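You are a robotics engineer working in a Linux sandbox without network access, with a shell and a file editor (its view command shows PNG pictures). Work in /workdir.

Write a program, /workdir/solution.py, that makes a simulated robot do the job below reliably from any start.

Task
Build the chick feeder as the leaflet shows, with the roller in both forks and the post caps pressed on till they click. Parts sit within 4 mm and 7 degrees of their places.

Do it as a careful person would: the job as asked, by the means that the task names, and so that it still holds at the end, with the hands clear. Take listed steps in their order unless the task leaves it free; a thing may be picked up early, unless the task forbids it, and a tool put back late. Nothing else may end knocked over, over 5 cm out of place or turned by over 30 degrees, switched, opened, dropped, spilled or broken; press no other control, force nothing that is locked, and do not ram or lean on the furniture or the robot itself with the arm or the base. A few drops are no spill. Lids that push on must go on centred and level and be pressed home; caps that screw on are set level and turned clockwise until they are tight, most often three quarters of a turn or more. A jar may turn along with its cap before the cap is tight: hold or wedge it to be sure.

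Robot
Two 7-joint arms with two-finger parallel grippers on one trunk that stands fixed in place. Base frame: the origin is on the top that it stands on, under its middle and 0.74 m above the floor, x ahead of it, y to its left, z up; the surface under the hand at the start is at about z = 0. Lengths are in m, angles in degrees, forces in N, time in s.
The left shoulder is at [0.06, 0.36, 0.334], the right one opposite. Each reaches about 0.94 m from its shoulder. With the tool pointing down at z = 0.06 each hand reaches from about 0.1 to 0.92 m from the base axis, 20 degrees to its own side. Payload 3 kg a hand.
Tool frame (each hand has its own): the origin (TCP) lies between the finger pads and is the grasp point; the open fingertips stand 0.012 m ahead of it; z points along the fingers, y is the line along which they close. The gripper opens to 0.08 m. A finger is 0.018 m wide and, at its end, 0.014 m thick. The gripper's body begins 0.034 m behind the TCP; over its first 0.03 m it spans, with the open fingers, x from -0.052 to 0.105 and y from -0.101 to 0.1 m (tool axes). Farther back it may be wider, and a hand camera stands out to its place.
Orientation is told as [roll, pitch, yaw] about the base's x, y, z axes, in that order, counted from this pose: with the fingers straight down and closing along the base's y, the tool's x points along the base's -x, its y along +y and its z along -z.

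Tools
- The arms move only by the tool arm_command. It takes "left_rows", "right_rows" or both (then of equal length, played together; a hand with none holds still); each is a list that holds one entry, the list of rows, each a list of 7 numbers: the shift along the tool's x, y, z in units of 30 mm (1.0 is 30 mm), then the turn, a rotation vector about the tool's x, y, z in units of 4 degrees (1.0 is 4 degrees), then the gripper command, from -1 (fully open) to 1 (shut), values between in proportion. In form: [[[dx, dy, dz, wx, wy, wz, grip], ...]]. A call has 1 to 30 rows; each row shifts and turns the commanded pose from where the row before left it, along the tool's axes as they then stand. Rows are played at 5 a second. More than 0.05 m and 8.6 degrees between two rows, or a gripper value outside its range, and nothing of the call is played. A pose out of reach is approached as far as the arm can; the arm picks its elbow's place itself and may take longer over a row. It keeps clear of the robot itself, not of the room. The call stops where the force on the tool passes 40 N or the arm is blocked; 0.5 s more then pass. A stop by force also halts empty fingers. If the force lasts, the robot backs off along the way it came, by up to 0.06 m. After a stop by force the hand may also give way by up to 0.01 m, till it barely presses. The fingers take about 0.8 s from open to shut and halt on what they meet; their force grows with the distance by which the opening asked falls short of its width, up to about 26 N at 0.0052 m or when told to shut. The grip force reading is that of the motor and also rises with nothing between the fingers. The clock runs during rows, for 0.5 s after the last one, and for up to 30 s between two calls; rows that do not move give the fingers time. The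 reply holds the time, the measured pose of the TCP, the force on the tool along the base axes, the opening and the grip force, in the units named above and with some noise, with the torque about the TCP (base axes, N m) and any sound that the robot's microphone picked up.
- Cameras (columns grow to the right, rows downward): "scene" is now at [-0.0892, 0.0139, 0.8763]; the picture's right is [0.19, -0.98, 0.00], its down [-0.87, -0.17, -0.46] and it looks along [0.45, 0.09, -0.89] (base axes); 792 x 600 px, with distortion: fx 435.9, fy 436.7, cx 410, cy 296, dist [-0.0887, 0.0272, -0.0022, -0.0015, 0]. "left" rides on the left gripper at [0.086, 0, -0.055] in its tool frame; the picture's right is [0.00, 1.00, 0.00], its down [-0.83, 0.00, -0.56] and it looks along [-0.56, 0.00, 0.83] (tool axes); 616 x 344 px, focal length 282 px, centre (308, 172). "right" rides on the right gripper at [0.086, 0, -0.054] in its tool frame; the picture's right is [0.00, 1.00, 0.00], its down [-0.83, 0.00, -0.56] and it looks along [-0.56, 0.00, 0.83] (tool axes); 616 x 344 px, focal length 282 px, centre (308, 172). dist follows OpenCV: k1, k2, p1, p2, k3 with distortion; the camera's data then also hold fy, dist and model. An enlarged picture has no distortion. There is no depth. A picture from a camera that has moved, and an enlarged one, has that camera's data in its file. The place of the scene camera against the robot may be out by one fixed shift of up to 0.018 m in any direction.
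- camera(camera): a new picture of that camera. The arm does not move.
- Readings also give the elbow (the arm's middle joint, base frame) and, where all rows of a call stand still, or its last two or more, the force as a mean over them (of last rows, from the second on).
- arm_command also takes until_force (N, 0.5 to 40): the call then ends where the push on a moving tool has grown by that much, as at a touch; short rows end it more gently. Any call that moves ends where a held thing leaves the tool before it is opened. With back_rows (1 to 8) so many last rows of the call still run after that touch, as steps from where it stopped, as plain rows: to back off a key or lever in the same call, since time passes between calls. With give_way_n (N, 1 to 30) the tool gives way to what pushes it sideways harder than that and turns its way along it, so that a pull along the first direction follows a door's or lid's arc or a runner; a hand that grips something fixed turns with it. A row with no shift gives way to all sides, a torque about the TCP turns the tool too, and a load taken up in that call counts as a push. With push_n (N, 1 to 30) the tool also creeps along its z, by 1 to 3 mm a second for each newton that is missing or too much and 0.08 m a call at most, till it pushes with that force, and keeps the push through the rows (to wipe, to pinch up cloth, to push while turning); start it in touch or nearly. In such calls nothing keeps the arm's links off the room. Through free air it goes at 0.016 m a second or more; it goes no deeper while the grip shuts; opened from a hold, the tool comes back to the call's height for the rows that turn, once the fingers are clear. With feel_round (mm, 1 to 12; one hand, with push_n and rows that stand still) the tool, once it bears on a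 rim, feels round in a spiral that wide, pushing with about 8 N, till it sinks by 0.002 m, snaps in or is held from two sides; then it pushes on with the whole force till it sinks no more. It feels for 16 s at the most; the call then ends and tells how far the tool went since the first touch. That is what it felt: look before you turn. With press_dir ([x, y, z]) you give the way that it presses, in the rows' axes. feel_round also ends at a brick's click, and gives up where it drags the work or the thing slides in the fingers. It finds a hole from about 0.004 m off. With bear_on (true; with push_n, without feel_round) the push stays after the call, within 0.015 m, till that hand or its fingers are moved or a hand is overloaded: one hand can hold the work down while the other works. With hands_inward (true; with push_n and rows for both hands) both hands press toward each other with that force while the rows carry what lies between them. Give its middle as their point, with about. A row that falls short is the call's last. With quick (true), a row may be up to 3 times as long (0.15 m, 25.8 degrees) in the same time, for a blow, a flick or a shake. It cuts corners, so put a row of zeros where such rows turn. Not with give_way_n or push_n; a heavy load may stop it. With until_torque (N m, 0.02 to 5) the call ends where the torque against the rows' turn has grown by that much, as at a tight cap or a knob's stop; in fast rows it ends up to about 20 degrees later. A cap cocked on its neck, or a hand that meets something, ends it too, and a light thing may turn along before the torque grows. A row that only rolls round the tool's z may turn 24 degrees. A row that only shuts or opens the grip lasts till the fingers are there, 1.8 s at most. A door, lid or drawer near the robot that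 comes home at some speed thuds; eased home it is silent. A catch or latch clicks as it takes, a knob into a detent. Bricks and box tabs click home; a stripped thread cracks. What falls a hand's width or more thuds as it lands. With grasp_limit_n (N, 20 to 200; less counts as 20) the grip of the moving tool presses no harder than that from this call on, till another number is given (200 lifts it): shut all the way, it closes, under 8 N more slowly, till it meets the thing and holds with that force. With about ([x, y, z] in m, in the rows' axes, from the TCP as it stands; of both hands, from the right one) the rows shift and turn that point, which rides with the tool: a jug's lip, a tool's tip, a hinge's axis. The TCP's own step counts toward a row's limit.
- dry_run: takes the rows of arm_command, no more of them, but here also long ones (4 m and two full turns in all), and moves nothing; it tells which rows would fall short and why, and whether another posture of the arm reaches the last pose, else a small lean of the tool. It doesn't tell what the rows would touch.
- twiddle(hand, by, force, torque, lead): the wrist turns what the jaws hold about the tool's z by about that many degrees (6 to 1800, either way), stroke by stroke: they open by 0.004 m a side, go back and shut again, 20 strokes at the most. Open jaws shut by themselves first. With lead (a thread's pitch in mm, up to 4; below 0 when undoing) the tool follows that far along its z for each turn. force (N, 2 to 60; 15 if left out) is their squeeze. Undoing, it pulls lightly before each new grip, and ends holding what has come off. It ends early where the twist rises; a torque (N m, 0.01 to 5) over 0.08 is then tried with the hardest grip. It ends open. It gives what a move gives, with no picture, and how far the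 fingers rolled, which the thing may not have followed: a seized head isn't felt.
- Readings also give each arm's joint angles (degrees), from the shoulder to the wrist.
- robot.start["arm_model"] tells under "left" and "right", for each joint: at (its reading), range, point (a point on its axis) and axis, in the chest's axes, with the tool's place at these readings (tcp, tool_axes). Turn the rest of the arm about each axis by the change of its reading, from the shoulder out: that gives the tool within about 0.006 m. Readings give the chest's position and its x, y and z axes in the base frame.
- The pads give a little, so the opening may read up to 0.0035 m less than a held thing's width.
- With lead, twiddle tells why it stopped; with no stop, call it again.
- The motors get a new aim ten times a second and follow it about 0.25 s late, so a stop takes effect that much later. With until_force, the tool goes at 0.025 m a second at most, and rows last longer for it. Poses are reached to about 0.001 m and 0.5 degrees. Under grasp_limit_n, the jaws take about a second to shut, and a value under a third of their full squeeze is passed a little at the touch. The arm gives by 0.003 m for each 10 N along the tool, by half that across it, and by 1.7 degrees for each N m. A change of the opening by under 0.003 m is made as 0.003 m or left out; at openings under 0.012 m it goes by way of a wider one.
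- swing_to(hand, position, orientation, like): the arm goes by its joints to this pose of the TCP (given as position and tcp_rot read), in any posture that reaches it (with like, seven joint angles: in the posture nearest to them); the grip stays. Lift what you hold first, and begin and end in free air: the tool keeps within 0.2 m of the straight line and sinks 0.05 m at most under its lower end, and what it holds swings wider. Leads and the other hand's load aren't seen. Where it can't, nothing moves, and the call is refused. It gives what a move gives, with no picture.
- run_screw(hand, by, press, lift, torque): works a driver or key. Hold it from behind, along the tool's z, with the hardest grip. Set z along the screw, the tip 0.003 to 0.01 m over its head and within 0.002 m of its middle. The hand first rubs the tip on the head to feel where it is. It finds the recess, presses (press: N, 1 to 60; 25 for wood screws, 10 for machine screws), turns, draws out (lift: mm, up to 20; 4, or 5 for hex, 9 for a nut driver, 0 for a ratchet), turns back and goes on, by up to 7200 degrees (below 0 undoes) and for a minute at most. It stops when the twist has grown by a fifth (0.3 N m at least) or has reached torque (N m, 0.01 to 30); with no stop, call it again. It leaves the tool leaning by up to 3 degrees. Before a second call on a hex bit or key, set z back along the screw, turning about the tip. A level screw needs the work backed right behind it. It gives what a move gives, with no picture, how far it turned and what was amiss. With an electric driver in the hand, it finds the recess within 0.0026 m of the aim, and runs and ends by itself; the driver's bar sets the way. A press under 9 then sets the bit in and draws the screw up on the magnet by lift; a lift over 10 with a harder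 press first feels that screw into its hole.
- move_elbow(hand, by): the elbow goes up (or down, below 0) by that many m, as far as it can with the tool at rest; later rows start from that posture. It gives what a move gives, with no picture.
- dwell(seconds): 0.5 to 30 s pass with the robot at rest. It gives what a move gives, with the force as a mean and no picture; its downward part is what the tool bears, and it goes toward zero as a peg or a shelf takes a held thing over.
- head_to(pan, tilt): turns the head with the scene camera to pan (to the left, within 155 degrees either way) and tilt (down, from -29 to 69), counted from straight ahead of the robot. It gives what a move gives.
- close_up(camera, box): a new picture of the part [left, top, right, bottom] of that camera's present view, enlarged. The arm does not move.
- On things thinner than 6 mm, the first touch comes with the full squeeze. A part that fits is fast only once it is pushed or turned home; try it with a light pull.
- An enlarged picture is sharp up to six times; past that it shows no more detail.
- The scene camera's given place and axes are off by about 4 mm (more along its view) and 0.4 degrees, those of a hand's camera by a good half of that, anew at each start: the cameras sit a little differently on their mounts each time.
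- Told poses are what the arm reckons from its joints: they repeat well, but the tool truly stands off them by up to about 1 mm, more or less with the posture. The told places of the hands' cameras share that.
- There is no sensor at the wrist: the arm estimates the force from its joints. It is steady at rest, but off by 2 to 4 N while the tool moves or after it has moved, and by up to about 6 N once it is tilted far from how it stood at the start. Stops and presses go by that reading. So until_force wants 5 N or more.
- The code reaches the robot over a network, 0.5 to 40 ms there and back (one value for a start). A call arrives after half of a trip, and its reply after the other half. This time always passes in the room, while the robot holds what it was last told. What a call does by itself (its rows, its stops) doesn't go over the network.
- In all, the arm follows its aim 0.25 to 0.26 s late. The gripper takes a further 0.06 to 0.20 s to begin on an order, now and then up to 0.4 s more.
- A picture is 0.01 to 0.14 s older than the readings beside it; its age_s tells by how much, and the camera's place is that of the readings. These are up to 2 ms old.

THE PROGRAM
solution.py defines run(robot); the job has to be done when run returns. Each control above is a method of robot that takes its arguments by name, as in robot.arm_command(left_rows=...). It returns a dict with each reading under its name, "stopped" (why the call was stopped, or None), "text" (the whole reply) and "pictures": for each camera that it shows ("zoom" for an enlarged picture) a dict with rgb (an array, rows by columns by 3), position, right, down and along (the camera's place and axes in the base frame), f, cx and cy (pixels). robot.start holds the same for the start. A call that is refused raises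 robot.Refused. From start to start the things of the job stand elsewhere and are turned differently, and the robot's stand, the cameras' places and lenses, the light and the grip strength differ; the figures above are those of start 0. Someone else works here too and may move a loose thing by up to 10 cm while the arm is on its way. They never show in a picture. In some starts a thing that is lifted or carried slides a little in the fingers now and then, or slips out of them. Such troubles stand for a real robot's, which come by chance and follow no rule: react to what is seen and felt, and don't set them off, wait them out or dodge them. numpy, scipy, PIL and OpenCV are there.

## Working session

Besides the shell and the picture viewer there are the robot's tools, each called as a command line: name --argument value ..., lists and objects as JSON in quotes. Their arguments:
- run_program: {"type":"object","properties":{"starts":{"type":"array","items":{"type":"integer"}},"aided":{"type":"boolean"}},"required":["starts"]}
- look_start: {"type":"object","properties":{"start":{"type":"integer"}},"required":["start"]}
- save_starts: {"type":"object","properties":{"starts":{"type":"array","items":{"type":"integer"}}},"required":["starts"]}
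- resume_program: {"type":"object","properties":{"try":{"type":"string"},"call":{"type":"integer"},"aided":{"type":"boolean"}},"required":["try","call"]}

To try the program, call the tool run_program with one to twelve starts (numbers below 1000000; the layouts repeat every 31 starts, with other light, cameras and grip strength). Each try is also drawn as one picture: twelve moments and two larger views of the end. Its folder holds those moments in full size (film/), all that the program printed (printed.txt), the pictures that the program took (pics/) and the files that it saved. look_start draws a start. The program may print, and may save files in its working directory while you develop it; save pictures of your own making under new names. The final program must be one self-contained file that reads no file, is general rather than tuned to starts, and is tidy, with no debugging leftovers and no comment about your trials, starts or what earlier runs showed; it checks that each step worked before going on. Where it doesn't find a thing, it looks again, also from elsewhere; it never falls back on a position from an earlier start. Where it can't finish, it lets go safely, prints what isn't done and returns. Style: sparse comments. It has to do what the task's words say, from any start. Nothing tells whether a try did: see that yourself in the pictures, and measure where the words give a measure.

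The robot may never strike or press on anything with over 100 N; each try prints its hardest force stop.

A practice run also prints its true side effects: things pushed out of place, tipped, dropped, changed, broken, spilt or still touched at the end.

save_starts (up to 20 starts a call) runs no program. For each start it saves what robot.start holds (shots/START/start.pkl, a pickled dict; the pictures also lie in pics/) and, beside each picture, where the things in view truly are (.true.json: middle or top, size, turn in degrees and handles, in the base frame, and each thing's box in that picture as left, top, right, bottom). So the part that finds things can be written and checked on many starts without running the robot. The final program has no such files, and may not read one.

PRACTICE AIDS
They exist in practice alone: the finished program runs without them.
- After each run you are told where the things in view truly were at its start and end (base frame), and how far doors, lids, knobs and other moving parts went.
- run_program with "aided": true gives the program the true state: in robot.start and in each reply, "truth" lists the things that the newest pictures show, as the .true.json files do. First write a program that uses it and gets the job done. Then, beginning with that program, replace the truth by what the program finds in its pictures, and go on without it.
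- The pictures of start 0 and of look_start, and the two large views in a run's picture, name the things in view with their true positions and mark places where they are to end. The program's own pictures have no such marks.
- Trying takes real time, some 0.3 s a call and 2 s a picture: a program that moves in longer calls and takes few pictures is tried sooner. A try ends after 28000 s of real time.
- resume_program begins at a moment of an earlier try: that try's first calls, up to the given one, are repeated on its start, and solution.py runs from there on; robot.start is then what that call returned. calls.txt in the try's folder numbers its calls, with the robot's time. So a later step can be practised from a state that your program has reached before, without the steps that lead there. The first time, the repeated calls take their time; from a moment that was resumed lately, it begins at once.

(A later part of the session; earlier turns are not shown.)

```bash
cd /workdir; for s in 67 71; do echo "== $s"; grep -n "" runs/034_start$s/log.txt | cut -c1-190 | grep -B6 -A2 "does not get" ; done; echo == 76;  grep -n "" runs/034_start76/log.txt | cut -c1-190 | sed -n '2,26p'; grep -n "PICK roller" runs/034_start76/log.txt | cut -c1-190
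```

```text
== 67
222:  sight pic 150 0.74 0.80 [-0.12 0.08 -0.05][0.05 -0.10 0.25] err[-0.5 -0.7 -0.3] tilt 0
223:  #457 t=564 arm_c l {'until_force': 7} [198.7 -385.7 21.1] F [-0.7, -2.3, 3.4] w 0.0521  ["left hand out of reach, approached as far as the arm can: row 9 (row 9: the arm would meet the
224:  sight pic 151 0.82 0.82 [0.49 0.22 0.60][0.00 -0.10 0.07] err[0.0 -0.5 0.3] tilt 0
225:  #459 t=565 arm_c l {} [198.7 -385.6 21.1] F [-0.6, -2.4, 3.5] w 0.0521  ["left hand out of reach, approached as far as the arm can: row 1 (row 1: the arm would meet the robot's body; s
226:  #460 t=565 arm_c l {} [198.7 -385.6 21.1] F [-0.6, -2.3, 3.3] w 0.0521  ["left hand out of reach, approached as far as the arm can: row 1 (row 1: the arm would meet the robot's body; s
227:  #461 t=566 arm_c l {} [198.7 -385.6 21.1] F [-0.7, -2.3, 3.6] w 0.0521  ["left hand out of reach, approached as far as the arm can: row 1 (row 1: the arm would meet the robot's body; s
228:  !! Trouble the hand does not get to the cap
229:  REVIEWED t=576 pic 159 [('cap', '[198 -386 0]')] missing []
230:#472 t=576 PICK cap left cost 6.1 tool [-12.0 0.0 16.9][0.0 -15.0 -90.0] part [198.1 -386.5 0.3][0.3 -0.1 -66.7]
--
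232:  sight pic 160 0.71 0.75 [-0.26 0.27 0.12][0.06 -0.09 -1.01] err[-0.2 -0.3 -0.1] tilt 0
233:  #482 t=591 arm_c l {'until_force': 7} [201.9 -371.5 50.2] F [-2.4, -1.7, 2.1] w 0.076  ["left hand out of reach, approached as far as the arm can: row 1 (row 1: the arm would meet the 
234:  sight pic 161 0.78 0.77 [-0.04 -0.00 0.08][-0.03 -0.13 0.04] err[-0.2 -0.3 -0.0] tilt 0
235:  #484 t=592 arm_c l {} [201.9 -371.5 50.2] F [-2.4, -1.6, 2.1] w 0.076  ["left hand out of reach, approached as far as the arm can: row 1 (row 1: the arm would meet the robot's body; sh
236:  #485 t=593 arm_c l {} [202.0 -371.5 50.2] F [-2.5, -1.5, 2.0] w 0.076  ["left hand out of reach, approached as far as the arm can: row 1 (row 1: the arm would meet the robot's body; sh
237:  #486 t=594 arm_c l {} [201.9 -371.5 50.2] F [-2.4, -1.8, 2.0] w 0.076  ["left hand out of reach, approached as far as the arm can: row 1 (row 1: the arm would meet the robot's body; sh
238:  !! Trouble the hand does not get to the cap
239:  REVIEWED t=606 pic 169 [('cap', '[198 -386 -0]')] missing []
240:#497 t=606 PICK cap left cost 7.0 tool [12.0 -0.0 16.9][0.0 -15.0 -90.0] part [197.8 -386.3 -0.0][0.2 -0.1 -67.1]
== 71
237:  sight pic 181 0.67 0.34 [-0.86 -2.15 0.41][0.03 -0.05 -0.04] err[-0.5 -2.9 -0.1] tilt 0
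238:  #520 t=684 arm_c l {'until_force': 7} [247.1 -426.8 34.1] F [0.5, -1.6, 1.9] w 0.0611  ["left hand out of reach, approached as far as the arm can: row 6 (row 6: the arm would meet the 
239:  sight pic 182 0.74 0.53 [0.57 1.72 -0.82][0.02 -0.03 0.06] err[0.1 -1.2 -0.9] tilt 0
240:  #522 t=684 arm_c l {} [247.0 -426.8 34.0] F [0.3, -1.5, 1.8] w 0.0611  ["left hand out of reach, approached as far as the arm can: row 1 (row 1: the arm would meet the robot's body; sh
241:  #523 t=685 arm_c l {} [247.0 -426.8 34.0] F [0.3, -1.4, 1.8] w 0.0611  ["left hand out of reach, approached as far as the arm can: row 1 (row 1: the arm would meet the robot's body; sh
242:  #524 t=686 arm_c l {} [247.0 -426.8 34.0] F [0.4, -1.6, 1.8] w 0.0611  ["left hand out of reach, approached as far as the arm can: row 1 (row 1: the arm would meet the robot's body; sh
243:  !! Trouble the hand does not get to the cap
244:  REVIEWED t=697 pic 190 [('cap', '[245 -429 -1]')] missing []
245:#535 t=697 PICK cap left cost 6.0 tool [0.0 12.0 16.9][0.0 -15.0 0.0] part [245.1 -429.2 -0.9][0.2 0.1 -100.2]
== 76
2:FETCH roller [253.7 258.8 15.0][0.0 0.0 80.6]
3:#31 t=67 PICK roller left cost 6.0 tool [0.0 0.0 4.9][0.0 -15.0 180.0] part [253.7 258.8 15.0][0.0 0.0 80.6]
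4:  sight pic 16 0.88 0.71 [0.17 0.74 -1.33][0.22 -0.04 0.20] err[0.9 0.5 0.7] tilt 0
5:  sight pic 18 0.81 0.71 [0.17 0.04 -0.04][0.06 -0.04 -0.08] err[1.1 0.6 0.6] tilt 0
6:  #40 t=89 arm_c l {'until_force': 7} [254.0 259.1 18.5] F [-0.2, -0.5, -1.2] w 0.044  
7:  sight pic 20 0.89 0.73 [-0.08 0.01 0.84][0.38 -0.05 0.03] err[1.0 0.6 1.5] tilt 0
8:  held [25.0] hold vs nominal [0.32 0.01 -0.08][-0.08 0.07 0.18]
9:  !! Blocked there is no clear way for the left arm
10:  #48 t=104 arm_c l {'until_force': 6} [253.8 259.3 19.6] F [-0.2, 0.3, -1.5] w 0.025 stopped in row 22 (left hand): the force on the tool changed by as much as was asked; the commanded  
11:  REVIEWED t=113 pic 28 [('trough', '[132 -134 0]'), ('divider', '[279 -100 4]'), ('divider', '[274 -49 4]'), ('post', '[375 579 3]'), ('post', '[375 505 3]'), ('roller', '[254 260 15]'),
12:FETCH roller [253.9 259.7 14.7][0.1 -0.5 80.7]
13:#60 t=113 PICK roller left cost 7.1 tool [0.0 0.0 4.9][0.0 15.0 0.0] part [253.9 259.7 14.7][0.1 -0.5 80.7]
14:  #63 t=136 swing l {} [296.1 259.9 146.7] F [-0.6, -0.3, 0.7] w 0.044  ['posture off 12: [-16.0, 1.1, 18.6, 154.1, -150.5, -29.8, -123.1] vs [ -28.    1.   31.  154. -151.  -30. -122.]']
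15:  sight pic 29 0.93 0.71 [-0.12 -0.38 -0.37][-0.34 -0.02 0.02] err[0.7 0.3 1.3] tilt 0
16:  sight pic 31 0.90 0.67 [0.07 0.18 -0.26][-0.01 -0.01 0.01] err[0.8 0.5 1.0] tilt 0
17:  #72 t=142 arm_c l {'until_force': 7} [253.9 259.3 19.2] F [0.2, -1.1, 0.8] w 0.044  
18:  sight pic 33 0.89 0.66 [0.04 0.05 0.12][0.05 -0.02 -0.00] err[0.8 0.5 1.2] tilt 0
19:  held [25.1] hold vs nominal [-0.23 -0.00 0.06][0.08 -0.08 -0.21]
20:  !! Blocked there is no clear way for the left arm
21:  #79 t=156 arm_c l {'until_force': 6} [253.7 259.0 19.2] F [1.0, 1.4, 0.1] w 0.0251 stopped in row 22 (left hand): the force on the tool changed by as much as was asked; the commanded  
22:  REVIEWED t=165 pic 41 [('trough', '[132 -134 0]'), ('divider', '[279 -100 4]'), ('divider', '[274 -49 4]'), ('post', '[375 579 3]'), ('post', '[375 505 3]'), ('roller', '[254 259 14]'),
23:FETCH roller [253.7 259.2 14.2][0.1 -0.1 80.8]
24:#91 t=165 PICK roller left cost 7.4 tool [-30.0 0.0 4.9][0.0 -15.0 180.0] part [253.7 259.2 14.2][0.1 -0.1 80.8]
25:  sight pic 42 0.79 0.69 [0.16 0.08 -0.63][0.02 -0.09 -0.21] err[0.9 0.3 0.5] tilt 0
26:  sight pic 44 0.85 0.65 [0.12 0.06 0.31][0.21 -0.05 -0.05] err[1.0 0.3 0.8] tilt 0
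3:#31 t=67 PICK roller left cost 6.0 tool [0.0 0.0 4.9][0.0 -15.0 180.0] part [253.7 258.8 15.0][0.0 0.0 80.6]
13:#60 t=113 PICK roller left cost 7.1 tool [0.0 0.0 4.9][0.0 15.0 0.0] part [253.9 259.7 14.7][0.1 -0.5 80.7]
24:#91 t=165 PICK roller left cost 7.4 tool [-30.0 0.0 4.9][0.0 -15.0 180.0] part [253.7 259.2 14.2][0.1 -0.1 80.8]
203:#440 t=577 PICK roller right cost 7.4 tool [0.0 20.0 4.9][0.0 15.0 180.0] part [253.9 259.6 15.0][0.2 -0.8 80.6]
```

```bash
cd /workdir; cat src/e_kin.py | sed -n 1,60p; cat dev/res.sh; cat dev/x7.py
```

```text
# ---------------------------------------------------------------- the arms' geometry

CAMERA = pose((0.0855, 0, -0.0545), np.array([[0, -0.8273, -0.5617], [1, 0, 0], [0, -0.5617, 0.8273]]))
PALM = Shape("palm", [box(22, 103, (-64, -33)), box(32, 103, (-108, -64)), box((-54, -20), 18, (-80, -40)),
                      box(25, 92, (-148, -108)), box(44, 44, (-200, -100))])
BOOM = Shape("boom", [box((74, 110), 17, (-84, -48)), box((20, 80), 8, (-100, -66))])
FINGER = Shape("finger", [box(9, (0, 14), (-9, 12)), box(10, (6, 20), (-20, -9)), box(11, (10, 27), (-34, -20))])
FOOT = Shape("foot", [box((-155, 22), 97, (0, 30)), box((-150, 52), 72, (0, 100)), box((-100, 72), 45, (0, 145))])
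MAST = Shape("mast", [box(50, 25, (0, 48)), box(25, 50, (0, 48)), box(39, 39, (0, 80)), box((-130, 76), 27, (75, 116))],
             rods=[(np.array([0, 0, 0.11]), np.array([-0.17, 0, 0.78]), 20 * MM)])
HEAD = Shape("head", [box((-220, -20), 90, (780, 950))])
KNUCKLE = Shape("knuckle", [box(52, 52, 52)])


def hand_at(T, width, boom=True):
    fingers = [(FINGER, T @ side @ shift(y=width / 2)) for side in (np.eye(4), HALF_TURN[0])]
    return fingers + [(PALM, T)] + [(BOOM, T)] * boom


def beads(placed):
    """Middles and radii of balls that roughly fill the shapes."""
    middles, radii = [], []
    for shape, T in placed:
        for frame, half in shape.blocks:
            counts = np.ceil(half / max(1.3 * half.min(), 12 * MM)).astype(int)
            cells = itertools.product(*((2 * np.arange(n) + 1) / n - 1 for n in counts))
            middles.append(carry(T @ frame, np.array(list(cells)) * half))
            radii.append(np.full(counts.prod(), 0.85 * np.linalg.norm(half / counts)))
    return np.vstack(middles), np.concatenate(radii)


def rolls(axis, angles):
    """Rotations about one axis, or one axis each, by many angles."""
    return Rotation.from_rotvec(axis * np.asarray(angles)[:, None]).as_matrix()


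def dot(a, b):
    return (a * b).sum(-1)


def angle_about(axis, u, v):
    return np.arctan2(dot(axis, np.cross(u, v)), dot(u, v) - dot(axis, u) * dot(axis, v))


def angles_for(axis, u, v, value):
    """The two turns of u about the axis after which u . v has that value; NaN where there are none."""
    fixed = dot(axis, u) * dot(axis, v)
    ratio = (value - fixed) / np.maximum(np.hypot(dot(axis, np.cross(u, v)), dot(u, v) - fixed), 1e-9)
    swing = np.where(np.abs(ratio) <= 1, np.arccos(np.clip(ratio, -1, 1)), np.nan)
    return angle_about(axis, u, v)[:, None] + swing[:, None] * (-1, 1)


class Arm:
    """Forward and inverse kinematics of one arm, with balls that wrap its links. Angles in degrees."""

    def __init__(self, model, chest):
        self.at = np.array(model["at"], float)
        self.low, self.high = np.array(model["range"], float).T
#!/bin/sh
# res.sh "RUN:CALL RUN:CALL ..." [extras] : logging build that goes on from runs/RUN/state_CALL.pkl (picked by the robot's time)
cd /workdir
python3 - $1 > /tmp/blob.py <<'P'
import sys,base64,pickle,re
sts=[]
for a in sys.argv[1:]:
    run,call=a.split(':'); st=pickle.load(open(f'runs/{run}/state_{call}.pkl','rb'))
    st['t']=float(re.search(r'#%s t=(\d+)'%call,open(f'runs/{run}/log.txt').read()).group(1)) if 't' not in st else st['t']; sts.append(st)
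print("\nimport base64\nRESUMES=pickle.loads(base64.b64decode(%r))\nJob.survey=lambda j: load_state(j,STATE['resume'])"%base64.b64encode(pickle.dumps(sts)))
P
shift; dev/build.sh dev/dbg.py /tmp/blob.py "$@"

_build=Job.build
def _b1(self,step):
    _build(self,step)
    if step.part: raise SystemError('one step done')
Job.build=_b1
```

```bash
cd /workdir && ls && wc -l src/*.py && cat src/a_head.py src/b_shapes.py
```

```text
dev
pics
runs
shots
solution.py
src
src_024
src_027
src_033
start0
   97 src/a_head.py
  194 src/b_shapes.py
  234 src/c_vision.py
  160 src/d_find.py
  147 src/e_kin.py
  179 src/f_rig.py
  313 src/g_plan.py
  573 src/h_job.py
 1897 total
"""Builds the chick feeder: trough, dividers, hoops, posts, roller, caps.

Poses are 4x4 matrices in the base frame. Parts are found by colour, located by fitting
their edges to pictures, and measured again in the fingers just before they go in.
"""
import copy
import itertools
from collections import namedtuple

import cv2
import numpy as np
from scipy.linalg import block_diag
from scipy.spatial.distance import cdist
from scipy.spatial.transform import Rotation

MM = 0.001
DEG = np.pi / 180
HANDS = ("left", "right")
UP = np.array([0.0, 0.0, 1.0])


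class Trouble(Exception):
    """A step did not work out."""


# ---------------------------------------------------------------- poses

def pose(position=(0, 0, 0), rotation=None):
    T = np.eye(4)
    T[:3, 3] = position
    if rotation is not None:
        T[:3, :3] = rotation
    return T


def turn(vector):
    return Rotation.from_rotvec(vector).as_matrix()


def spin(x=0.0, y=0.0, z=0.0):
    return pose(rotation=Rotation.from_euler("xyz", [x, y, z], degrees=True).as_matrix())


def shift(x=0.0, y=0.0, z=0.0):
    return pose((x, y, z))


def inverse(T):
    return pose(-T[:3, :3].T @ T[:3, 3], T[:3, :3].T)


def carry(T, points):
    return np.asarray(points, float) @ T[:3, :3].T + T[:3, 3]


def nudged(T, delta):
    """T shifted by delta[:3] and turned about its own origin by delta[3:], in base axes."""
    return pose(T[:3, 3] + delta[:3], turn(delta[3:]) @ T[:3, :3])


def offset(A, B):
    """The nudge that takes A to B."""
    return np.r_[B[:3, 3] - A[:3, 3], Rotation.from_matrix(B[:3, :3] @ A[:3, :3].T).as_rotvec()]


def apart(A, B):
    """Distance in m and angle in degrees between two poses."""
    d = offset(A, B)
    return np.linalg.norm(d[:3]), np.linalg.norm(d[3:]) / DEG


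def heading_of(T):
    return np.arctan2(T[1, 0], T[0, 0]) / DEG


def unit(v):
    v = np.asarray(v, float)
    return v / np.maximum(np.linalg.norm(v, axis=-1, keepdims=True), 1e-12)


def spread(mm, degrees, axes=None):
    """Covariance of a pose from its standard deviations along and about the given axes."""
    C = np.diag(np.r_[np.broadcast_to(mm, 3) * MM, np.broadcast_to(degrees, 3) * DEG] ** 2)
    if axes is None:
        return C
    A = np.kron(np.eye(2), axes[:3, :3])
    return A @ C @ A.T


def lever(arm):
    """Takes a nudge about one point to the same motion about the point that lies arm from it."""
    A = np.eye(6)
    A[:3, 3:] = np.cross(np.eye(3), arm).T
    return A


POINTING_DOWN = spin(y=180)


# ---------------------------------------------------------------- shapes

def box(x, y, z):
    """A box from its extents in mm; one number stands for plus and minus that much."""
    span = np.array([(-e, e) if np.isscalar(e) else sorted(e) for e in (x, y, z)], float) * MM
    return span.mean(1), (span[:, 1] - span[:, 0]) / 2


def grid(x, y, z):
    """Points in m from coordinates in mm."""
    return np.array(list(itertools.product(*(np.atleast_1d(e) for e in (x, y, z))))) * MM


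def box_edges(solid):
    middle, half = solid
    corners = [np.array(s) for s in itertools.product((-1, 1), repeat=3)]
    return [(middle + half * a, middle + half * b)
            for a, b in itertools.combinations(corners, 2) if np.abs(a - b).sum() == 2]


def outline(points, closed=True):
    points = np.array(points, float) * MM
    return list(zip(points, np.roll(points, -1, 0)))[:None if closed else -1]


def rectangle(x, y, z, at=0.0):
    return outline([(at + a * x, b * y, z) for a, b in ((-1, -1), (1, -1), (1, 1), (-1, 1))])


def circle(x, y, z, radius):
    angles = np.arange(10) * np.pi / 5
    radius /= np.cos(np.pi / 10)
    return outline([(x + radius * np.cos(a), y + radius * np.sin(a), z) for a in angles])


def along(a, b, step, margin=0.0):
    length = np.linalg.norm(b - a)
    count = max(1, int(round(length / step)))
    margin = min(margin / length, 0.3)
    return a + np.outer(margin + (1 - 2 * margin) * (np.arange(count) + 0.5) / count, b - a)


class Shape:
    """A part as boxes and round rods, with the sharp edges and the rounded rims that show in a picture."""

    def __init__(self, name, boxes=(), rods=(), edges=(), rims=(), twins=(), step=4 * MM):
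        self.name, self.boxes, self.rods = name, list(boxes), list(rods)
        self.twins = [np.eye(4)] + list(twins)
        lines = [(a, b, 0.0) for a, b in edges] + [(a, b, s * r) for a, b, r in [*rods, *rims] for s in (-1, 1)]
        spots = [along(a, b, step, 0.5 * MM + abs(r) / 2) for a, b, r in lines]
        self.line = np.concatenate([[i] * len(s) for i, s in enumerate(spots)] or [[]]).astype(int)
        self.spots = np.vstack(spots or [np.zeros((0, 3))])
        self.tangent = np.array([unit(b - a) for a, b, _ in lines]).reshape(-1, 3)[self.line]
        self.radius = np.array([r for _, _, r in lines])[self.line]
        self.run = np.array([np.linalg.norm(b - a) / len(s) for (a, b, _), s in zip(lines, spots)])[self.line]

        self.blocks = [(pose(middle), half) for middle, half in self.boxes]
        for a, b, r in self.rods:
            x = unit(b - a)
            y = unit(np.cross(np.eye(3)[np.argmin(np.abs(x))], x))
            frame = pose((a + b) / 2, np.column_stack([x, y, np.cross(x, y)]))
            self.blocks.append((frame, np.array([np.linalg.norm(b - a) / 2, r, r])))
        signs = np.array(list(itertools.product((-1, 1), repeat=3)))
        self.corners = np.vstack([carry(frame, signs * half) for frame, half in self.blocks])
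        self.middle = (self.corners.min(0) + self.corners.max(0)) / 2
        self.half = np.ptp(self.corners, axis=0) / 2


HOOP_AT = np.arange(-2, 3) * 48.0
HOOP_SPAN = 41.0
DIVIDER_AT = (-24.0, 24.0)
POST_AT = (-143.0, 143.0)
BASE_HEIGHT = 38 * MM
HALF_TURN = [spin(z=180)]


def base_shape():
    """Origin in the middle of the top face, x along the board."""
    edges = rectangle(170, 60, 0) + rectangle(120.8, 28.8, 0)
    for x in POST_AT:
        edges += rectangle(13.4, 13.4, 0, at=x)
    for x, y in itertools.product(HOOP_AT, (-HOOP_SPAN, HOOP_SPAN)):
        edges += circle(x, y, 0, 3.0)
    return Shape("base", [box(170, 60, (-38, 0))], edges=edges, twins=HALF_TURN, step=6 * MM)


def trough_shape():
    """Origin in the middle of the underside, x along it."""
    boxes = [box(120, 28, (0, 2))]
    edges = box_edges(box(120, 28, (0, 40))) + rectangle(117.8, 25.8, 40)
    for s in (-1, 1):
        boxes += [box(120, (25.8 * s, 28 * s), (0, 40)), box((117.8 * s, 120 * s), 28, (0, 40))]
        for x, k in itertools.product(DIVIDER_AT, (-1, 1)):
            rib = [(3.25, 25.8), (3.25, 21.3), (5.5, 21.3), (5.5, 25.8)]
            edges += outline([(x + k * a, s * b, 38.2) for a, b in rib], closed=False)
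    return Shape("trough", boxes, edges=edges, twins=HALF_TURN, step=5 * MM)


def divider_shape():
    """Origin in the middle of the lower edge, x through the plate."""
    plate = box(2.5, 25, (0, 58))
    over = shift(z=58 * MM) @ spin(x=180)
    return Shape("divider", [plate], edges=box_edges(plate), twins=HALF_TURN + [over, over @ spin(z=180)],
                 step=2.5 * MM)


def hoop_shape():
    """Origin between the tips of the legs, y from leg to leg."""
    half = [(0, HOOP_SPAN, 2.5), (0, HOOP_SPAN, 73.2), (0, 21.2, 92.7)]
    path = [(x, -y, z) for x, y, z in half] + half[::-1]
    rods = [(a, b, 2.42 * MM) for a, b in outline(path, closed=False)]
    rims = [(*grid((-1, 1), y, z), 2.42 * MM) for _, y, z in path]
    return Shape("hoop", rods=rods, rims=rims, twins=HALF_TURN, step=3 * MM)


def post_shape():
    """Origin in the middle of the foot, x along the slot of the fork."""
    slot, root = 4.0, 119.0
    boxes = [box(13, 13, (0, root))] + [box(13, (slot * s, 13 * s), (root, 145)) for s in (-1, 1)]
    face = [(-13, 0), (13, 0), (13, 145), (slot, 145), (slot, root), (-slot, root), (-slot, 145), (-13, 145)]
    edges = [e for x in (-13, 13) for e in outline([(x, y, z) for y, z in face])]
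    edges += [e for y, z in face for e in outline([(-13, y, z), (13, y, z)], closed=False)]
    return Shape("post", boxes, edges=edges, twins=HALF_TURN, step=3 * MM)


def roller_shape():
    """Origin in the middle, x along the axle."""
    rods = [(*grid(ends, 0, 0), radius * MM) for ends, radius in (((-128.5, 128.5), 13), ((-153, -128.5), 3), ((128.5, 153), 3))]
    rims = [(a[::-1], b[::-1], rounding * MM) for x, radius, rounding in ((127.5, 11.8, 1.0), (152.5, 2.4, 0.5))
            for side in (-1, 1) for a, b in circle(0, 0, side * x, radius)]
    return Shape("roller", rods=rods, rims=rims, twins=HALF_TURN)


def cap_shape():
    """Origin in the middle of the open underside."""
    lid = box(17, 17, (0, 18))
    return Shape("cap", [lid], edges=box_edges(lid), twins=[spin(z=a) for a in (90, 180, 270)], step=2 * MM)


def leaflet_shape():
    """The printed side: origin in the middle of its lower edge, z up the sheet, x into it."""
    face = outline([(0, -210, 0), (0, 210, 0), (0, 210, 303), (0, -210, 303)])
    return Shape("leaflet", [box((0, 2), 210, (0, 303))], edges=face, step=10 * MM)


BASE, TROUGH, DIVIDER, HOOP = base_shape(), trough_shape(), divider_shape(), hoop_shape()
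POST, ROLLER, CAP, LEAFLET = post_shape(), roller_shape(), cap_shape(), leaflet_shape()


class Solids:
    """Boxes in the room, for lines of sight and for clearance."""

    def __init__(self, placed=()):
        blocks = [(T @ frame, half) for shape, T in placed for frame, half in shape.blocks]
        self.axes = np.array([T[:3, :3] for T, _ in blocks]).reshape(-1, 3, 3)
        self.middle = np.array([T[:3, 3] for T, _ in blocks]).reshape(-1, 3)
        self.half = np.array([half for _, half in blocks]).reshape(-1, 3)

    def local(self, points):
        return (points[None] - self.middle[:, None]) @ self.axes

    def hide(self, eye, points, grow=0.0):
        """Which of the points cannot be seen from the eye."""
        start = self.local(eye[None])
        way = self.local(points) - start
        way[np.abs(way) < 1e-9] = 1e-9
        half = self.half[:, None] + grow
        near, far = (-half - start) / way, (half - start) / way
        enter, leave = np.minimum(near, far).max(2), np.maximum(near, far).min(2)
        return ((enter < leave) & (enter < 1) & (leave > 0)).any(0)

    def distance(self, points):
        """From each point to the nearest box; below zero inside one."""
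        if not len(self.half):
            return np.full(len(points), 1.0)
        beyond = np.abs(self.local(points)) - self.half[:, None]
        return (np.linalg.norm(np.maximum(beyond, 0), axis=2) + np.minimum(beyond.max(2), 0)).min(0)

    def gap(self, other):
        """A lower bound of the distance between two sets of boxes."""
        between = other.middle[None] - self.middle[:, None]
        reach = np.linalg.norm(self.half, axis=1)[:, None] + np.linalg.norm(other.half, axis=1)
        rough = np.linalg.norm(between, axis=2) - reach
        i, j = np.nonzero(rough < 0.06)
        if not len(i):
            return 0.06
        A, B = self.axes[i].transpose(0, 2, 1), other.axes[j].transpose(0, 2, 1)
        crossed = unit(np.cross(A[:, :, None], B[:, None]).reshape(-1, 9, 3) + 1e-9)
        ways = np.concatenate([A, B, crossed], 1)
        gaps = (np.abs(ways @ between[i, j, :, None]) - np.abs(ways @ self.axes[i]) @ self.half[i, :, None]
                - np.abs(ways @ other.axes[j]) @ other.half[j, :, None])
        return min(gaps.max(1).min(), 0.06)
```

```bash
cd /workdir && cat src/c_vision.py src/d_find.py
```

```text
# ---------------------------------------------------------------- pictures and edge fitting

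GAMMA = 2.2


class View:
    """A picture without distortion, with its camera's pose and what stood in the way."""

    def __init__(self, picture, camera, mend=None, blockers=(), balance=1.0):
        self.camera, self.blockers, self.balance = camera, list(blockers), balance
        self.f, self.centre = picture["f"], np.array([picture["cx"], picture["cy"]])
        rgb = np.ascontiguousarray(picture["rgb"])
        if "dist" in picture:
            lens = np.array([[self.f, 0, self.centre[0]], [0, picture["fy"], self.centre[1]], [0, 0, 1]])
            plain = lens.copy()
            plain[1, 1] = self.f
            rgb = cv2.undistort(rgb, lens, np.asarray(picture["dist"], float), None, plain)
        self.rgb = rgb
        self.size = np.array(rgb.shape[1::-1])
        axes = np.column_stack([picture[k] for k in ("right", "down", "along")])
        self.told = pose(picture["position"], Rotation.from_matrix(axes).as_matrix())
        self.T = self.told if mend is None else self.told @ mend
        self._smooth = None

    @property
    def eye(self):
        return self.T[:3, 3]

    def project(self, points):
        local = (np.asarray(points, float) - self.eye) @ self.T[:3, :3]
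        depth = np.maximum(local[..., 2], 1e-4)
        return local[..., :2] / depth[..., None] * self.f + self.centre - 0.5, depth

    def rays(self, pixels):
        flat = (np.asarray(pixels, float) + 0.5 - self.centre) / self.f
        return np.concatenate([flat, np.ones_like(flat[..., :1])], -1) @ self.T[:3, :3].T

    def at_height(self, pixels, z):
        rays = self.rays(pixels)
        return self.eye + rays * ((z - self.eye[2]) / np.minimum(rays[..., 2:], -1e-3))

    def shows(self, pixels, margin=2):
        return ((pixels > margin) & (pixels < self.size - 1 - margin)).all(-1)

    def sharpen(self, tiles, zoom):
        """Enlarges this picture and lays enlarged pictures of its parts over it."""
        self.f, self.centre, self.size = self.f * zoom, self.centre * zoom, (self.size * zoom).astype(int)
        whole = cv2.resize(self.rgb, tuple(self.size), interpolation=cv2.INTER_CUBIC)
        self.rgb = whole.copy()
        for tile in tiles:
            corners = (tile.size - 1) * np.array([[0, 0], [1, 0], [1, 1], [0, 1]])
            there = self.project(self.eye + tile.rays(corners))[0]
            warp = cv2.getPerspectiveTransform(np.float32(corners), np.float32(there))
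            patch = cv2.warpPerspective(tile.rgb, warp, tuple(self.size))
            inside = cv2.warpPerspective(np.ones(tile.size[::-1], np.float32), warp, tuple(self.size)) > 0.999
            self.rgb[inside] = np.minimum(patch[inside] * (whole[inside].mean() / patch[inside].mean()), 255)

    def marks(self, tint):
        """1 where the picture has that tint, -1 where it has not, 0 where something is in the way."""
        rgb = cv2.GaussianBlur(self.rgb.astype(np.float32), (0, 0), 0.8) * np.float32(self.balance)
        marks = 2 * cv2.morphologyEx(np.uint8(tint(rgb)), cv2.MORPH_OPEN, np.ones((3, 3))).astype(np.int8) - 1
        for shape, T in self.blockers:
            for corners in carry(T, shape.corners).reshape(-1, 8, 3):
                pixels, depth = self.project(corners)
                if depth.min() > 5 * MM:
                    cv2.fillConvexPoly(marks, cv2.convexHull(pixels.astype(np.int32)), 0)
        marks[[0, -1]] = marks[:, [0, -1]] = 0
        return marks

    def read(self, image, points):
        pixels = np.clip(np.rint(self.project(points)[0]), 0, self.size - 1).astype(int)
        return image[pixels[..., 1], pixels[..., 0]]

    def sample(self, pixels):
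        """Brightness and two colour differences at a grid of pixels."""
        if self._smooth is None:
            mix = np.array([[0.3, 0.5, 0.2], [0.9, -0.9, 0.0], [0.3, 0.3, -0.6]], np.float32)
            self._smooth = cv2.GaussianBlur((self.rgb.astype(np.float32) / 255) ** GAMMA, (0, 0), 0.8) @ mix.T
        pixels = pixels.astype(np.float32)
        return cv2.remap(self._smooth, pixels[..., 0], pixels[..., 1], cv2.INTER_LINEAR,
                         borderMode=cv2.BORDER_REPLICATE)


class Edges:
    """The colour steps that pictures show across the visible edges of a shape at one pose.

    A nudge has two more numbers here: how much wider than it is the outline seems, in m and in pixels.
    """

    PEAKS = 5
    SWELL = np.array([0.15 * MM, 0.3])

    def __init__(self, shape, T, views, cov, others=()):
        own, rest = Solids([(shape, T)]), list(others)
        found = [self.gather(shape, T, view, cov, own, Solids(rest + view.blockers)) for view in views]
        counts = [len(f[0]) for f in found]
        self.view = np.repeat(np.arange(len(views)), counts)
        self.slope, self.steps, self.strength, self.grain, self.weight, self.line, self.points = (
            np.concatenate(column) for column in zip(*found))

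    def gather(self, shape, T, view, cov, own, rest):
        points, tangent = carry(T, shape.spots), shape.tangent @ T[:3, :3].T
        normal = unit(np.cross(tangent, points - view.eye))
        points = points + normal * shape.radius[:, None]
        normal = unit(np.cross(tangent, points - view.eye))
        sight = unit(points - view.eye)
        pixels, depth = view.project(points)
        length = np.linalg.norm(np.cross(tangent, sight), axis=1)
        keep = view.shows(pixels) & (length > 0.15)
        index = np.flatnonzero(keep)
        probe = points[index] + (normal * np.sign(shape.radius)[:, None] - 2 * sight)[index] * (
            0.42 * np.abs(shape.radius[index, None]))
        index = index[~own.hide(view.eye, probe, -0.15 * MM) & ~rest.hide(view.eye, points[index] - sight[index] * MM)]
        if not len(index):
            empty = np.zeros((0, self.PEAKS))
            return np.zeros((0, 8)), empty, empty, empty[:, 0], empty[:, 0], np.zeros(0, int), np.zeros((0, 3))
        points, tangent, normal, pixels = points[index], tangent[index], normal[index], pixels[index]

        lengthwise = (view.project(points + tangent * 1e-4)[0] - pixels) / 1e-4
        across = unit(lengthwise)[:, ::-1] * (1, -1)
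        scale = (((view.project(points + normal * 1e-4)[0] - pixels) / 1e-4) * across).sum(1)
        across, scale = across * np.sign(scale)[:, None], np.abs(scale)
        slope = np.hstack([normal, np.cross(points - T[:3, 3], normal)])
        reach = np.clip((3 * np.sqrt(((slope @ cov) * slope).sum(1)) + 0.7 * MM) * scale, 4, 120)
        covered = [own.hide(view.eye, view.eye + 3 * (points + side * MM * normal - view.eye)) for side in (-0.5, 0.5)]
        outward = np.where(shape.radius[index], np.sign(shape.radius[index]), 1.0 * covered[0] - covered[1])
        slope = np.column_stack([slope, outward, outward / scale])
        ticks = np.arange(-int(reach.max()) - 2, int(reach.max()) + 3)

        line = pixels[:, None] + ticks[None, :, None] * across[:, None]
        stride = lengthwise * np.minimum(shape.run[index], 12 / np.linalg.norm(lengthwise, axis=1))[:, None]
        profile = np.mean([view.sample(line + k * stride[:, None]) for k in (-0.4, -0.2, 0, 0.2, 0.4)], axis=0)
        change = np.linalg.norm(profile[:, 2:] - profile[:, :-2], axis=2) / 2
        light = GAMMA * (cv2.blur(profile[:, 1:-1, 0], (9, 1)) ** (1 / GAMMA) + 0.1) ** GAMMA
        left, middle, right = change[:, :-2], change[:, 1:-1], change[:, 2:]
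        contrast = (middle / light[:, 1:-1]) ** 2
        peak = (middle > left) & (middle >= right) & (np.abs(ticks[2:-2]) <= reach[:, None]) & view.shows(line[:, 2:-2], 1)
        strength = np.where(peak, contrast / (contrast + 0.035 ** 2), 0)
        place = ticks[2:-2] + np.clip(0.5 * (left - right) / np.minimum(left - 2 * middle + right, -1e-6), -0.5, 0.5)
        best = np.argsort(-strength, axis=1)[:, :self.PEAKS]
        steps = np.take_along_axis(place, best, 1) / scale[:, None]
        grain = np.hypot(0.12 * MM, 0.4 / scale)
        seen = shape.run[index] * length[index]
        weight = seen / np.sqrt(np.bincount(shape.line[index], seen)[shape.line[index]] * 10 * MM)
        return slope, steps, np.take_along_axis(strength, best, 1), grain, weight, shape.line[index], points

    def match(self, deltas, blur):
        """For each nudge and edge spot: the step that suits best, and how well."""
        miss = self.steps[None] - (deltas @ self.slope.T)[..., None]
        width = np.hypot(blur, 1.5 * self.grain)[None, :, None]
        fit = self.strength[None] * np.exp(-0.5 * (miss / width).astype(np.float32) ** 2)
        best = fit.argmax(2)[..., None]
        return np.take_along_axis(miss, best, 2)[..., 0], np.take_along_axis(fit, best, 2)[..., 0]

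    def solve(self, starts, blurs, mean, information):
        deltas, mean = np.pad(starts, ((0, 0), (0, 8 - starts.shape[1]))), np.pad(mean, (0, 2))
        information = block_diag(information, *self.SWELL ** -2)
        outer = (self.slope[:, :, None] * self.slope[:, None]).reshape(-1, 64)
        for blur in blurs:
            miss, fit = self.match(deltas, blur)
            weight = fit * self.weight / (self.grain ** 2 + blur ** 2)
            known = (weight @ outer).reshape(-1, 8, 8) + information
            pull = (weight * miss) @ self.slope + (mean - deltas) @ information
            deltas = deltas + np.linalg.solve(known, pull[..., None])[..., 0]
        score = self.match(deltas, blurs[-1])[1] @ self.weight
        score -= 0.05 * (((deltas - mean) @ information) * (deltas - mean)).sum(1)
        return deltas, score, known


class Fit:
    """The pose of a shape that suits the pictures best, from a guess and its covariance.

    `support` is the share of its visible edges that the pictures confirm, `supports` the same for each picture,
    `lengthwise` for the edges that tell where it lies along its own x.
    """

    def __init__(self, shape, guess, cov, views, others=(), tries=120):
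        self.T, self.cov, self.support, self.lengthwise = guess, cov, 0.0, 0.0
        self.supports = np.zeros(len(views))
        information = np.linalg.inv(cov)
        noise = np.random.default_rng(0).standard_normal((tries, 6))
        noise[0] = 0
        for share, count in ((1.0, tries), (0.3, tries // 3), (0.05, 1)):
            edges = Edges(shape, self.T, views, cov * share ** 2, others)
            if len(edges.weight) < 4:
                return
            reach = np.sqrt(((edges.slope[:, :6] @ cov) * edges.slope[:, :6]).sum(1).mean()) * share
            starts = noise[:max(count, 1)] @ np.linalg.cholesky(cov).T * share
            mean = offset(self.T, guess)
            deltas, score, _ = edges.solve(starts, [0.5 * reach, 0.35 * reach, 0.25 * reach, 0.15 * reach], mean, information)
            deltas = deltas[np.argsort(-score)[:12]]
            deltas, score, known = edges.solve(deltas, [0.1 * reach, 0.05 * reach, 0, 0, 0], mean, information)
            best = score.argmax()
            self.T, self.cov = nudged(self.T, deltas[best, :6]), np.linalg.inv(known[best])[:6, :6]
        confirmed = edges.match(deltas[best][None], 0.25 * MM)[1][0] * edges.weight
        self.support = confirmed.sum() / edges.weight.sum()
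        self.supports = np.bincount(edges.view, confirmed, len(views)) / (
            np.bincount(edges.view, edges.weight, len(views)) + 1e-9)
        telling = (edges.slope[:, :3] @ self.T[:3, 0]) ** 2
        self.lengthwise = (confirmed @ telling + 0.2) / (edges.weight @ telling + 0.4)


class Mounts:
    """How the cameras truly sit and where the base is, from every sighting of the base so far."""

    CAMERAS = ("left", "right", "scene")

    def __init__(self):
        self.sightings = []
        self.mend = {camera: np.eye(4) for camera in self.CAMERAS}
        self.base = None

    def add(self, view, fit):
        seen = view.told @ inverse(view.T) @ fit.T
        self.sightings.append((view.camera, view.told, seen, fit.cov))
        level = pose((*seen[:2, 3], BASE_HEIGHT)) @ spin(z=np.arctan2(seen[1, 0], seen[0, 0]) / DEG)
        priors = [spread(1.8, 0.25), spread(1.8, 0.25), spread(12, 0.7), spread((100, 100, 0.5), (0.03, 0.03, 10))]
        known, pull = np.zeros((24, 24)), np.zeros(24)
        for i, prior in enumerate(priors):
            known[6 * i:6 * i + 6, 6 * i:6 * i + 6] = np.linalg.inv(prior)
        for camera, told, seen, cov in self.sightings:
            arm = lever(seen[:3, 3] - told[:3, 3])
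            slope = np.zeros((6, 24))
            i = 6 * self.CAMERAS.index(camera)
            slope[:, i:i + 6] = -arm @ np.kron(np.eye(2), told[:3, :3])
            slope[:, 18:] = np.eye(6)
            weight = np.linalg.inv(4 * cov + arm @ spread(0.4, 0.06) @ arm.T)
            known += slope.T @ weight @ slope
            pull += slope.T @ weight @ offset(level, seen)
        solution = np.linalg.solve(known, pull).reshape(4, 6)
        self.mend = {camera: nudged(np.eye(4), delta) for camera, delta in zip(self.CAMERAS, solution)}
        self.base = nudged(level, solution[3])


# ---------------------------------------------------------------- finding things by colour

def across(half, count):
    return np.linspace(-half, half, count)


def tinted(hue_from, hue_to, least, most):
    """A test for a range of hues and saturations."""
    def test(rgb):
        hue, saturation, value = cv2.split(cv2.cvtColor(rgb, cv2.COLOR_RGB2HSV))
        return ((hue - hue_from) % 360 <= hue_to - hue_from) & (saturation >= least) & (saturation <= most) & (value > 12)
    return test


def green_wire(rgb):
    green = 1 - (rgb[..., ::2].max(2) + 2) / (rgb[..., 1] + 2)
    wire = green > np.clip(0.2 + cv2.morphologyEx(green, cv2.MORPH_OPEN, np.ones((13, 13))), 0.06, 0.42)
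    return cv2.dilate(cv2.erode(np.uint8(wire), np.ones((3, 3))), np.ones((5, 5)))


class Looks:
    """A thing's tint, points of it that show the tint, and how it can rest."""

    def __init__(self, tint, core, *rests):
        self.tint, self.rests = tint, rests
        self.core = core[np.argsort(np.linalg.norm(core - np.median(core, axis=0), axis=1))]


TABLE_TINT = tinted(140, 205, 0.18, 0.9)
FIXTURE_TINT = tinted(15, 60, 0.4, 1)
RACK_DEPTH = Shape("racks", [box(2000, 2000, (0, 19))])
LOOKS = {
    BASE: Looks(tinted(28, 66, 0.12, 1), np.vstack([grid(across(160, 9), (-50, 0, 50), 0), grid((-179, 179), (-69, 0, 69), -26)]),
                shift(z=BASE_HEIGHT)),
    LEAFLET: Looks(tinted(0, 360, 0, 0.28), np.vstack([grid(0, across(203, 15), 6), grid(0, (-204, 204), (40, 80, 120))]),
                   spin(y=29)),
    TROUGH: Looks(tinted(0, 360, 0, 0.2), grid(across(114, 11), (-22, 0, 22), 40), np.eye(4)),
    DIVIDER: Looks(tinted(43, 64, 0.5, 1), grid(0, across(22, 5), (17, 30, 43, 55)), shift(z=4 * MM)),
    HOOP: Looks(green_wire, np.vstack([along(a, b, 9 * MM) for a, b, _ in HOOP.rods])[2:-2], shift(z=3.7 * MM)),
    POST: Looks(tinted(15, 41, 0.72, 1), grid((-10, 10), (-10, 10), (26, 50, 75, 100, 122, 142)), shift(z=3 * MM)),
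    ROLLER: Looks(tinted(38, 62, 0.14, 0.85), grid(across(124, 11), (-7, 0, 7), 3), shift(z=15 * MM)),
    CAP: Looks(tinted(-20, 19, 0.55, 1), grid(across(14, 3), across(14, 3), (3, 16)), np.eye(4)),
}


def leans(shape, T):
    """A standing hoop leans in its holes."""
    return shape is HOOP and T[2, 2] > 0.9


def resting_doubt(shape, T, mm):
    """The covariance of a resting thing's pose whose place is known to that many mm."""
    radius = np.hypot(*np.ptp(carry(T, shape.corners), axis=0)[:2]) / 2 / MM
    degrees = (0.3, 2.5 if leans(shape, T) else 0.3, min(mm / radius / DEG, 8.0))
    return spread((mm, mm, 1.5 if shape is ROLLER else 0.5), degrees, spin(z=heading_of(T)))


def halo(shape, rest):
    """Pairs of points round a resting shape, of which one at least lies outside its outline in any picture."""
    if shape is LEAFLET:
        return np.vstack([grid(-12, across(200, 7), 0), grid((0, 25, 50), (-225, 225), 0)])[:, None]
    points = carry(rest, np.vstack([shape.corners, LOOKS[shape].core]))
    low, high = points.min(0), points.max(0)
    ring = np.array([xy for xy in itertools.product(across(1, 5), repeat=2) if np.abs(xy).max() == 1])
    ring = (low + high)[:2] / 2 + ring * ((high - low)[:2] / 2 + np.clip(np.max(high - low) / 25, 7 * MM, 15 * MM))
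    return np.array([[(x, y, z) for z in (low[2], high[2])] for x, y in ring])


def guesses(shape, view, marks, rest, allowed):
    """Poses at which the shape would cover its tint in the picture, the best first."""
    core, around = carry(rest, LOOKS[shape].core), halo(shape, rest)
    size = np.linalg.norm(np.ptp(core[:, :2], axis=0))
    step = np.clip(size / 50, 2 * MM, 6 * MM)
    spots = view.at_height(np.argwhere(marks > 0)[:, ::-1], core[0, 2])
    cells = np.unique(np.rint(spots[allowed(spots)] / step) @ (1, 1j, 0))
    spots = np.column_stack([cells.real, cells.imag, np.zeros(len(cells))]) * step
    found, marks = [], cv2.GaussianBlur(marks.astype(np.float32), (0, 0), 1.0)
    for yaw in np.arange(0, 360, np.clip(3 * step / size / DEG, 3, 10)):
        T = spin(z=yaw) @ shift(*-core[0, :2])
        points = carry(T, core)
        near = spots[view.read(marks, spots[:, None] + points[::4]).mean(1) > 0.1]
        score = view.read(marks, near[:, None] + points).mean(1)
        score -= (view.read(marks, near[:, None, None] + carry(T, around)).min(2) > 0).mean(1)
        T = T @ rest
        found += [(score[i], near[i], T) for i in np.flatnonzero(score > 0.25)]
    found.sort(key=lambda entry: -entry[0])
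    spots, left = np.array([spot for _, spot, _ in found]), np.ones(len(found), bool)
    while left.any():
        score, spot, T = found[left.argmax()]
        near = left & (np.linalg.norm(spots - spot, axis=1) < max(0.022, size / 5))
        spot = np.mean([found[i][1] for i in np.flatnonzero(near) if found[i][2] is T and found[i][0] > score - 0.02], axis=0)
        left &= ~near
        if allowed(carry(shift(*spot) @ T, shape.corners)).mean() > 0.7:
            yield shift(*spot) @ T


def tinge(shape, T, view, marks):
    """The share of the thing that shows its tint, of what can be seen of it."""
    seen = view.read(marks, carry(T, LOOKS[shape].core))
    return (seen > 0).sum() / max((seen != 0).sum(), 0.3 * len(seen))


def find(shape, view, allowed, others=(), most=1, rests=None):
    """Fits of the things of that shape that the picture shows where allowed, the best first."""
    marks, fits = view.marks(LOOKS[shape].tint), []
    for rest in rests or LOOKS[shape].rests[:1]:
        upright = shape in (DIVIDER, HOOP, POST) and bool(abs(rest[2, 2]) > 0.9)
        cover = list(others) + [(RACK_DEPTH, np.eye(4))] * upright
        doubt = 3 + np.hypot(*np.ptp(carry(rest, shape.corners), axis=0)[:2]) / MM / 60
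        for T in itertools.islice(guesses(shape, view, marks, rest, allowed), 2 * most + 1):
            for yaw in range(0, 180, 30) if shape is POST and upright else (0,):
                cov = resting_doubt(shape, T, doubt) + spread((0, 0, 9 if shape is BASE else 1.4), 0)
                fit = Fit(shape, T @ spin(z=yaw), cov, [view], cover, tries=int(30 * doubt))
                fit.tinge, fit.rest = tinge(shape, fit.T, view, marks), rest
                fits.append(fit)
    found, taken = [], [(other, T) for other, T in others if other in LOOKS]
    for fit in sorted(fits, key=lambda f: -f.support * f.tinge):
        middle, body, alike = carry(fit.T, shape.middle), Solids([(shape, fit.T)]), [t for t in taken if t[0] is shape]
        twice = body.gap(Solids(alike)) < 0 or any(np.linalg.norm(carry(T, shape.middle) - middle) < 0.022 for _, T in alike)
        if fit.tinge > 0.7 and fit.support > 0.38 and not twice and body.gap(Solids(taken)) > -6 * MM:
            found.append(fit)
            taken.append((shape, fit.T))
    return found[:most]


def colour_balance(view, base):
    """Gains that give the base's top the hue 48 and the table the hue 168."""
    points = carry(base, grid(across(160, 21), (-52, 52), 0))
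    points = points[view.shows(view.project(points)[0]) & ~Solids(view.blockers).hide(view.eye, points)]
    wood = np.median(view.read(view.rgb, points), axis=0)
    table = view.rgb[view.marks(TABLE_TINT) > 0].mean(0)
    red, blue = np.linalg.solve([wood[::2] * (0.8, 0.2), table[::2] * (-0.2, 1)], [wood[1], 0.8 * table[1]])
    return np.clip([red, 1, blue], 0.7, 1.4)


def table_top(view):
    """The least and the greatest x and y of the table."""
    painted = cv2.morphologyEx(np.uint8(view.marks(TABLE_TINT) > 0), cv2.MORPH_OPEN, np.ones((9, 9)))
    _, labels, stats, _ = cv2.connectedComponentsWithStats(painted)
    large = 1 + np.flatnonzero(stats[1:, cv2.CC_STAT_AREA] > 0.03 * stats[1:, cv2.CC_STAT_AREA].max())
    spots = view.at_height(np.argwhere(np.isin(labels, large))[::7, ::-1], 0.0)[:, :2]
    return spots.min(0), spots.max(0)


def fixtures(view, things, allowed):
    """Low boxes over the brown blocks on the table that are none of the known things."""
    view = copy.copy(view)
    view.blockers = view.blockers + things
    marks = view.marks(FIXTURE_TINT)
    brown = np.uint8(marks > 0) & cv2.erode(np.uint8(marks != 0), np.ones((5, 5)))
    count, labels = cv2.connectedComponents(cv2.morphologyEx(brown, cv2.MORPH_OPEN, np.ones((5, 5))))
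    found = []
    for label in range(1, count):
        spots = view.at_height(np.argwhere(labels == label)[:, ::-1], 0.015)
        (x, y), (length, width), angle = cv2.minAreaRect(np.float32(spots[:, :2] / MM))
        if allowed(spots).all() and length * width > 60 and len(spots) > 60:
            found.append((Shape("fixture", [box(length / 2 + 2, width / 2 + 2, (0, 19))]), shift(x * MM, y * MM) @ spin(z=angle)))
    return found
```

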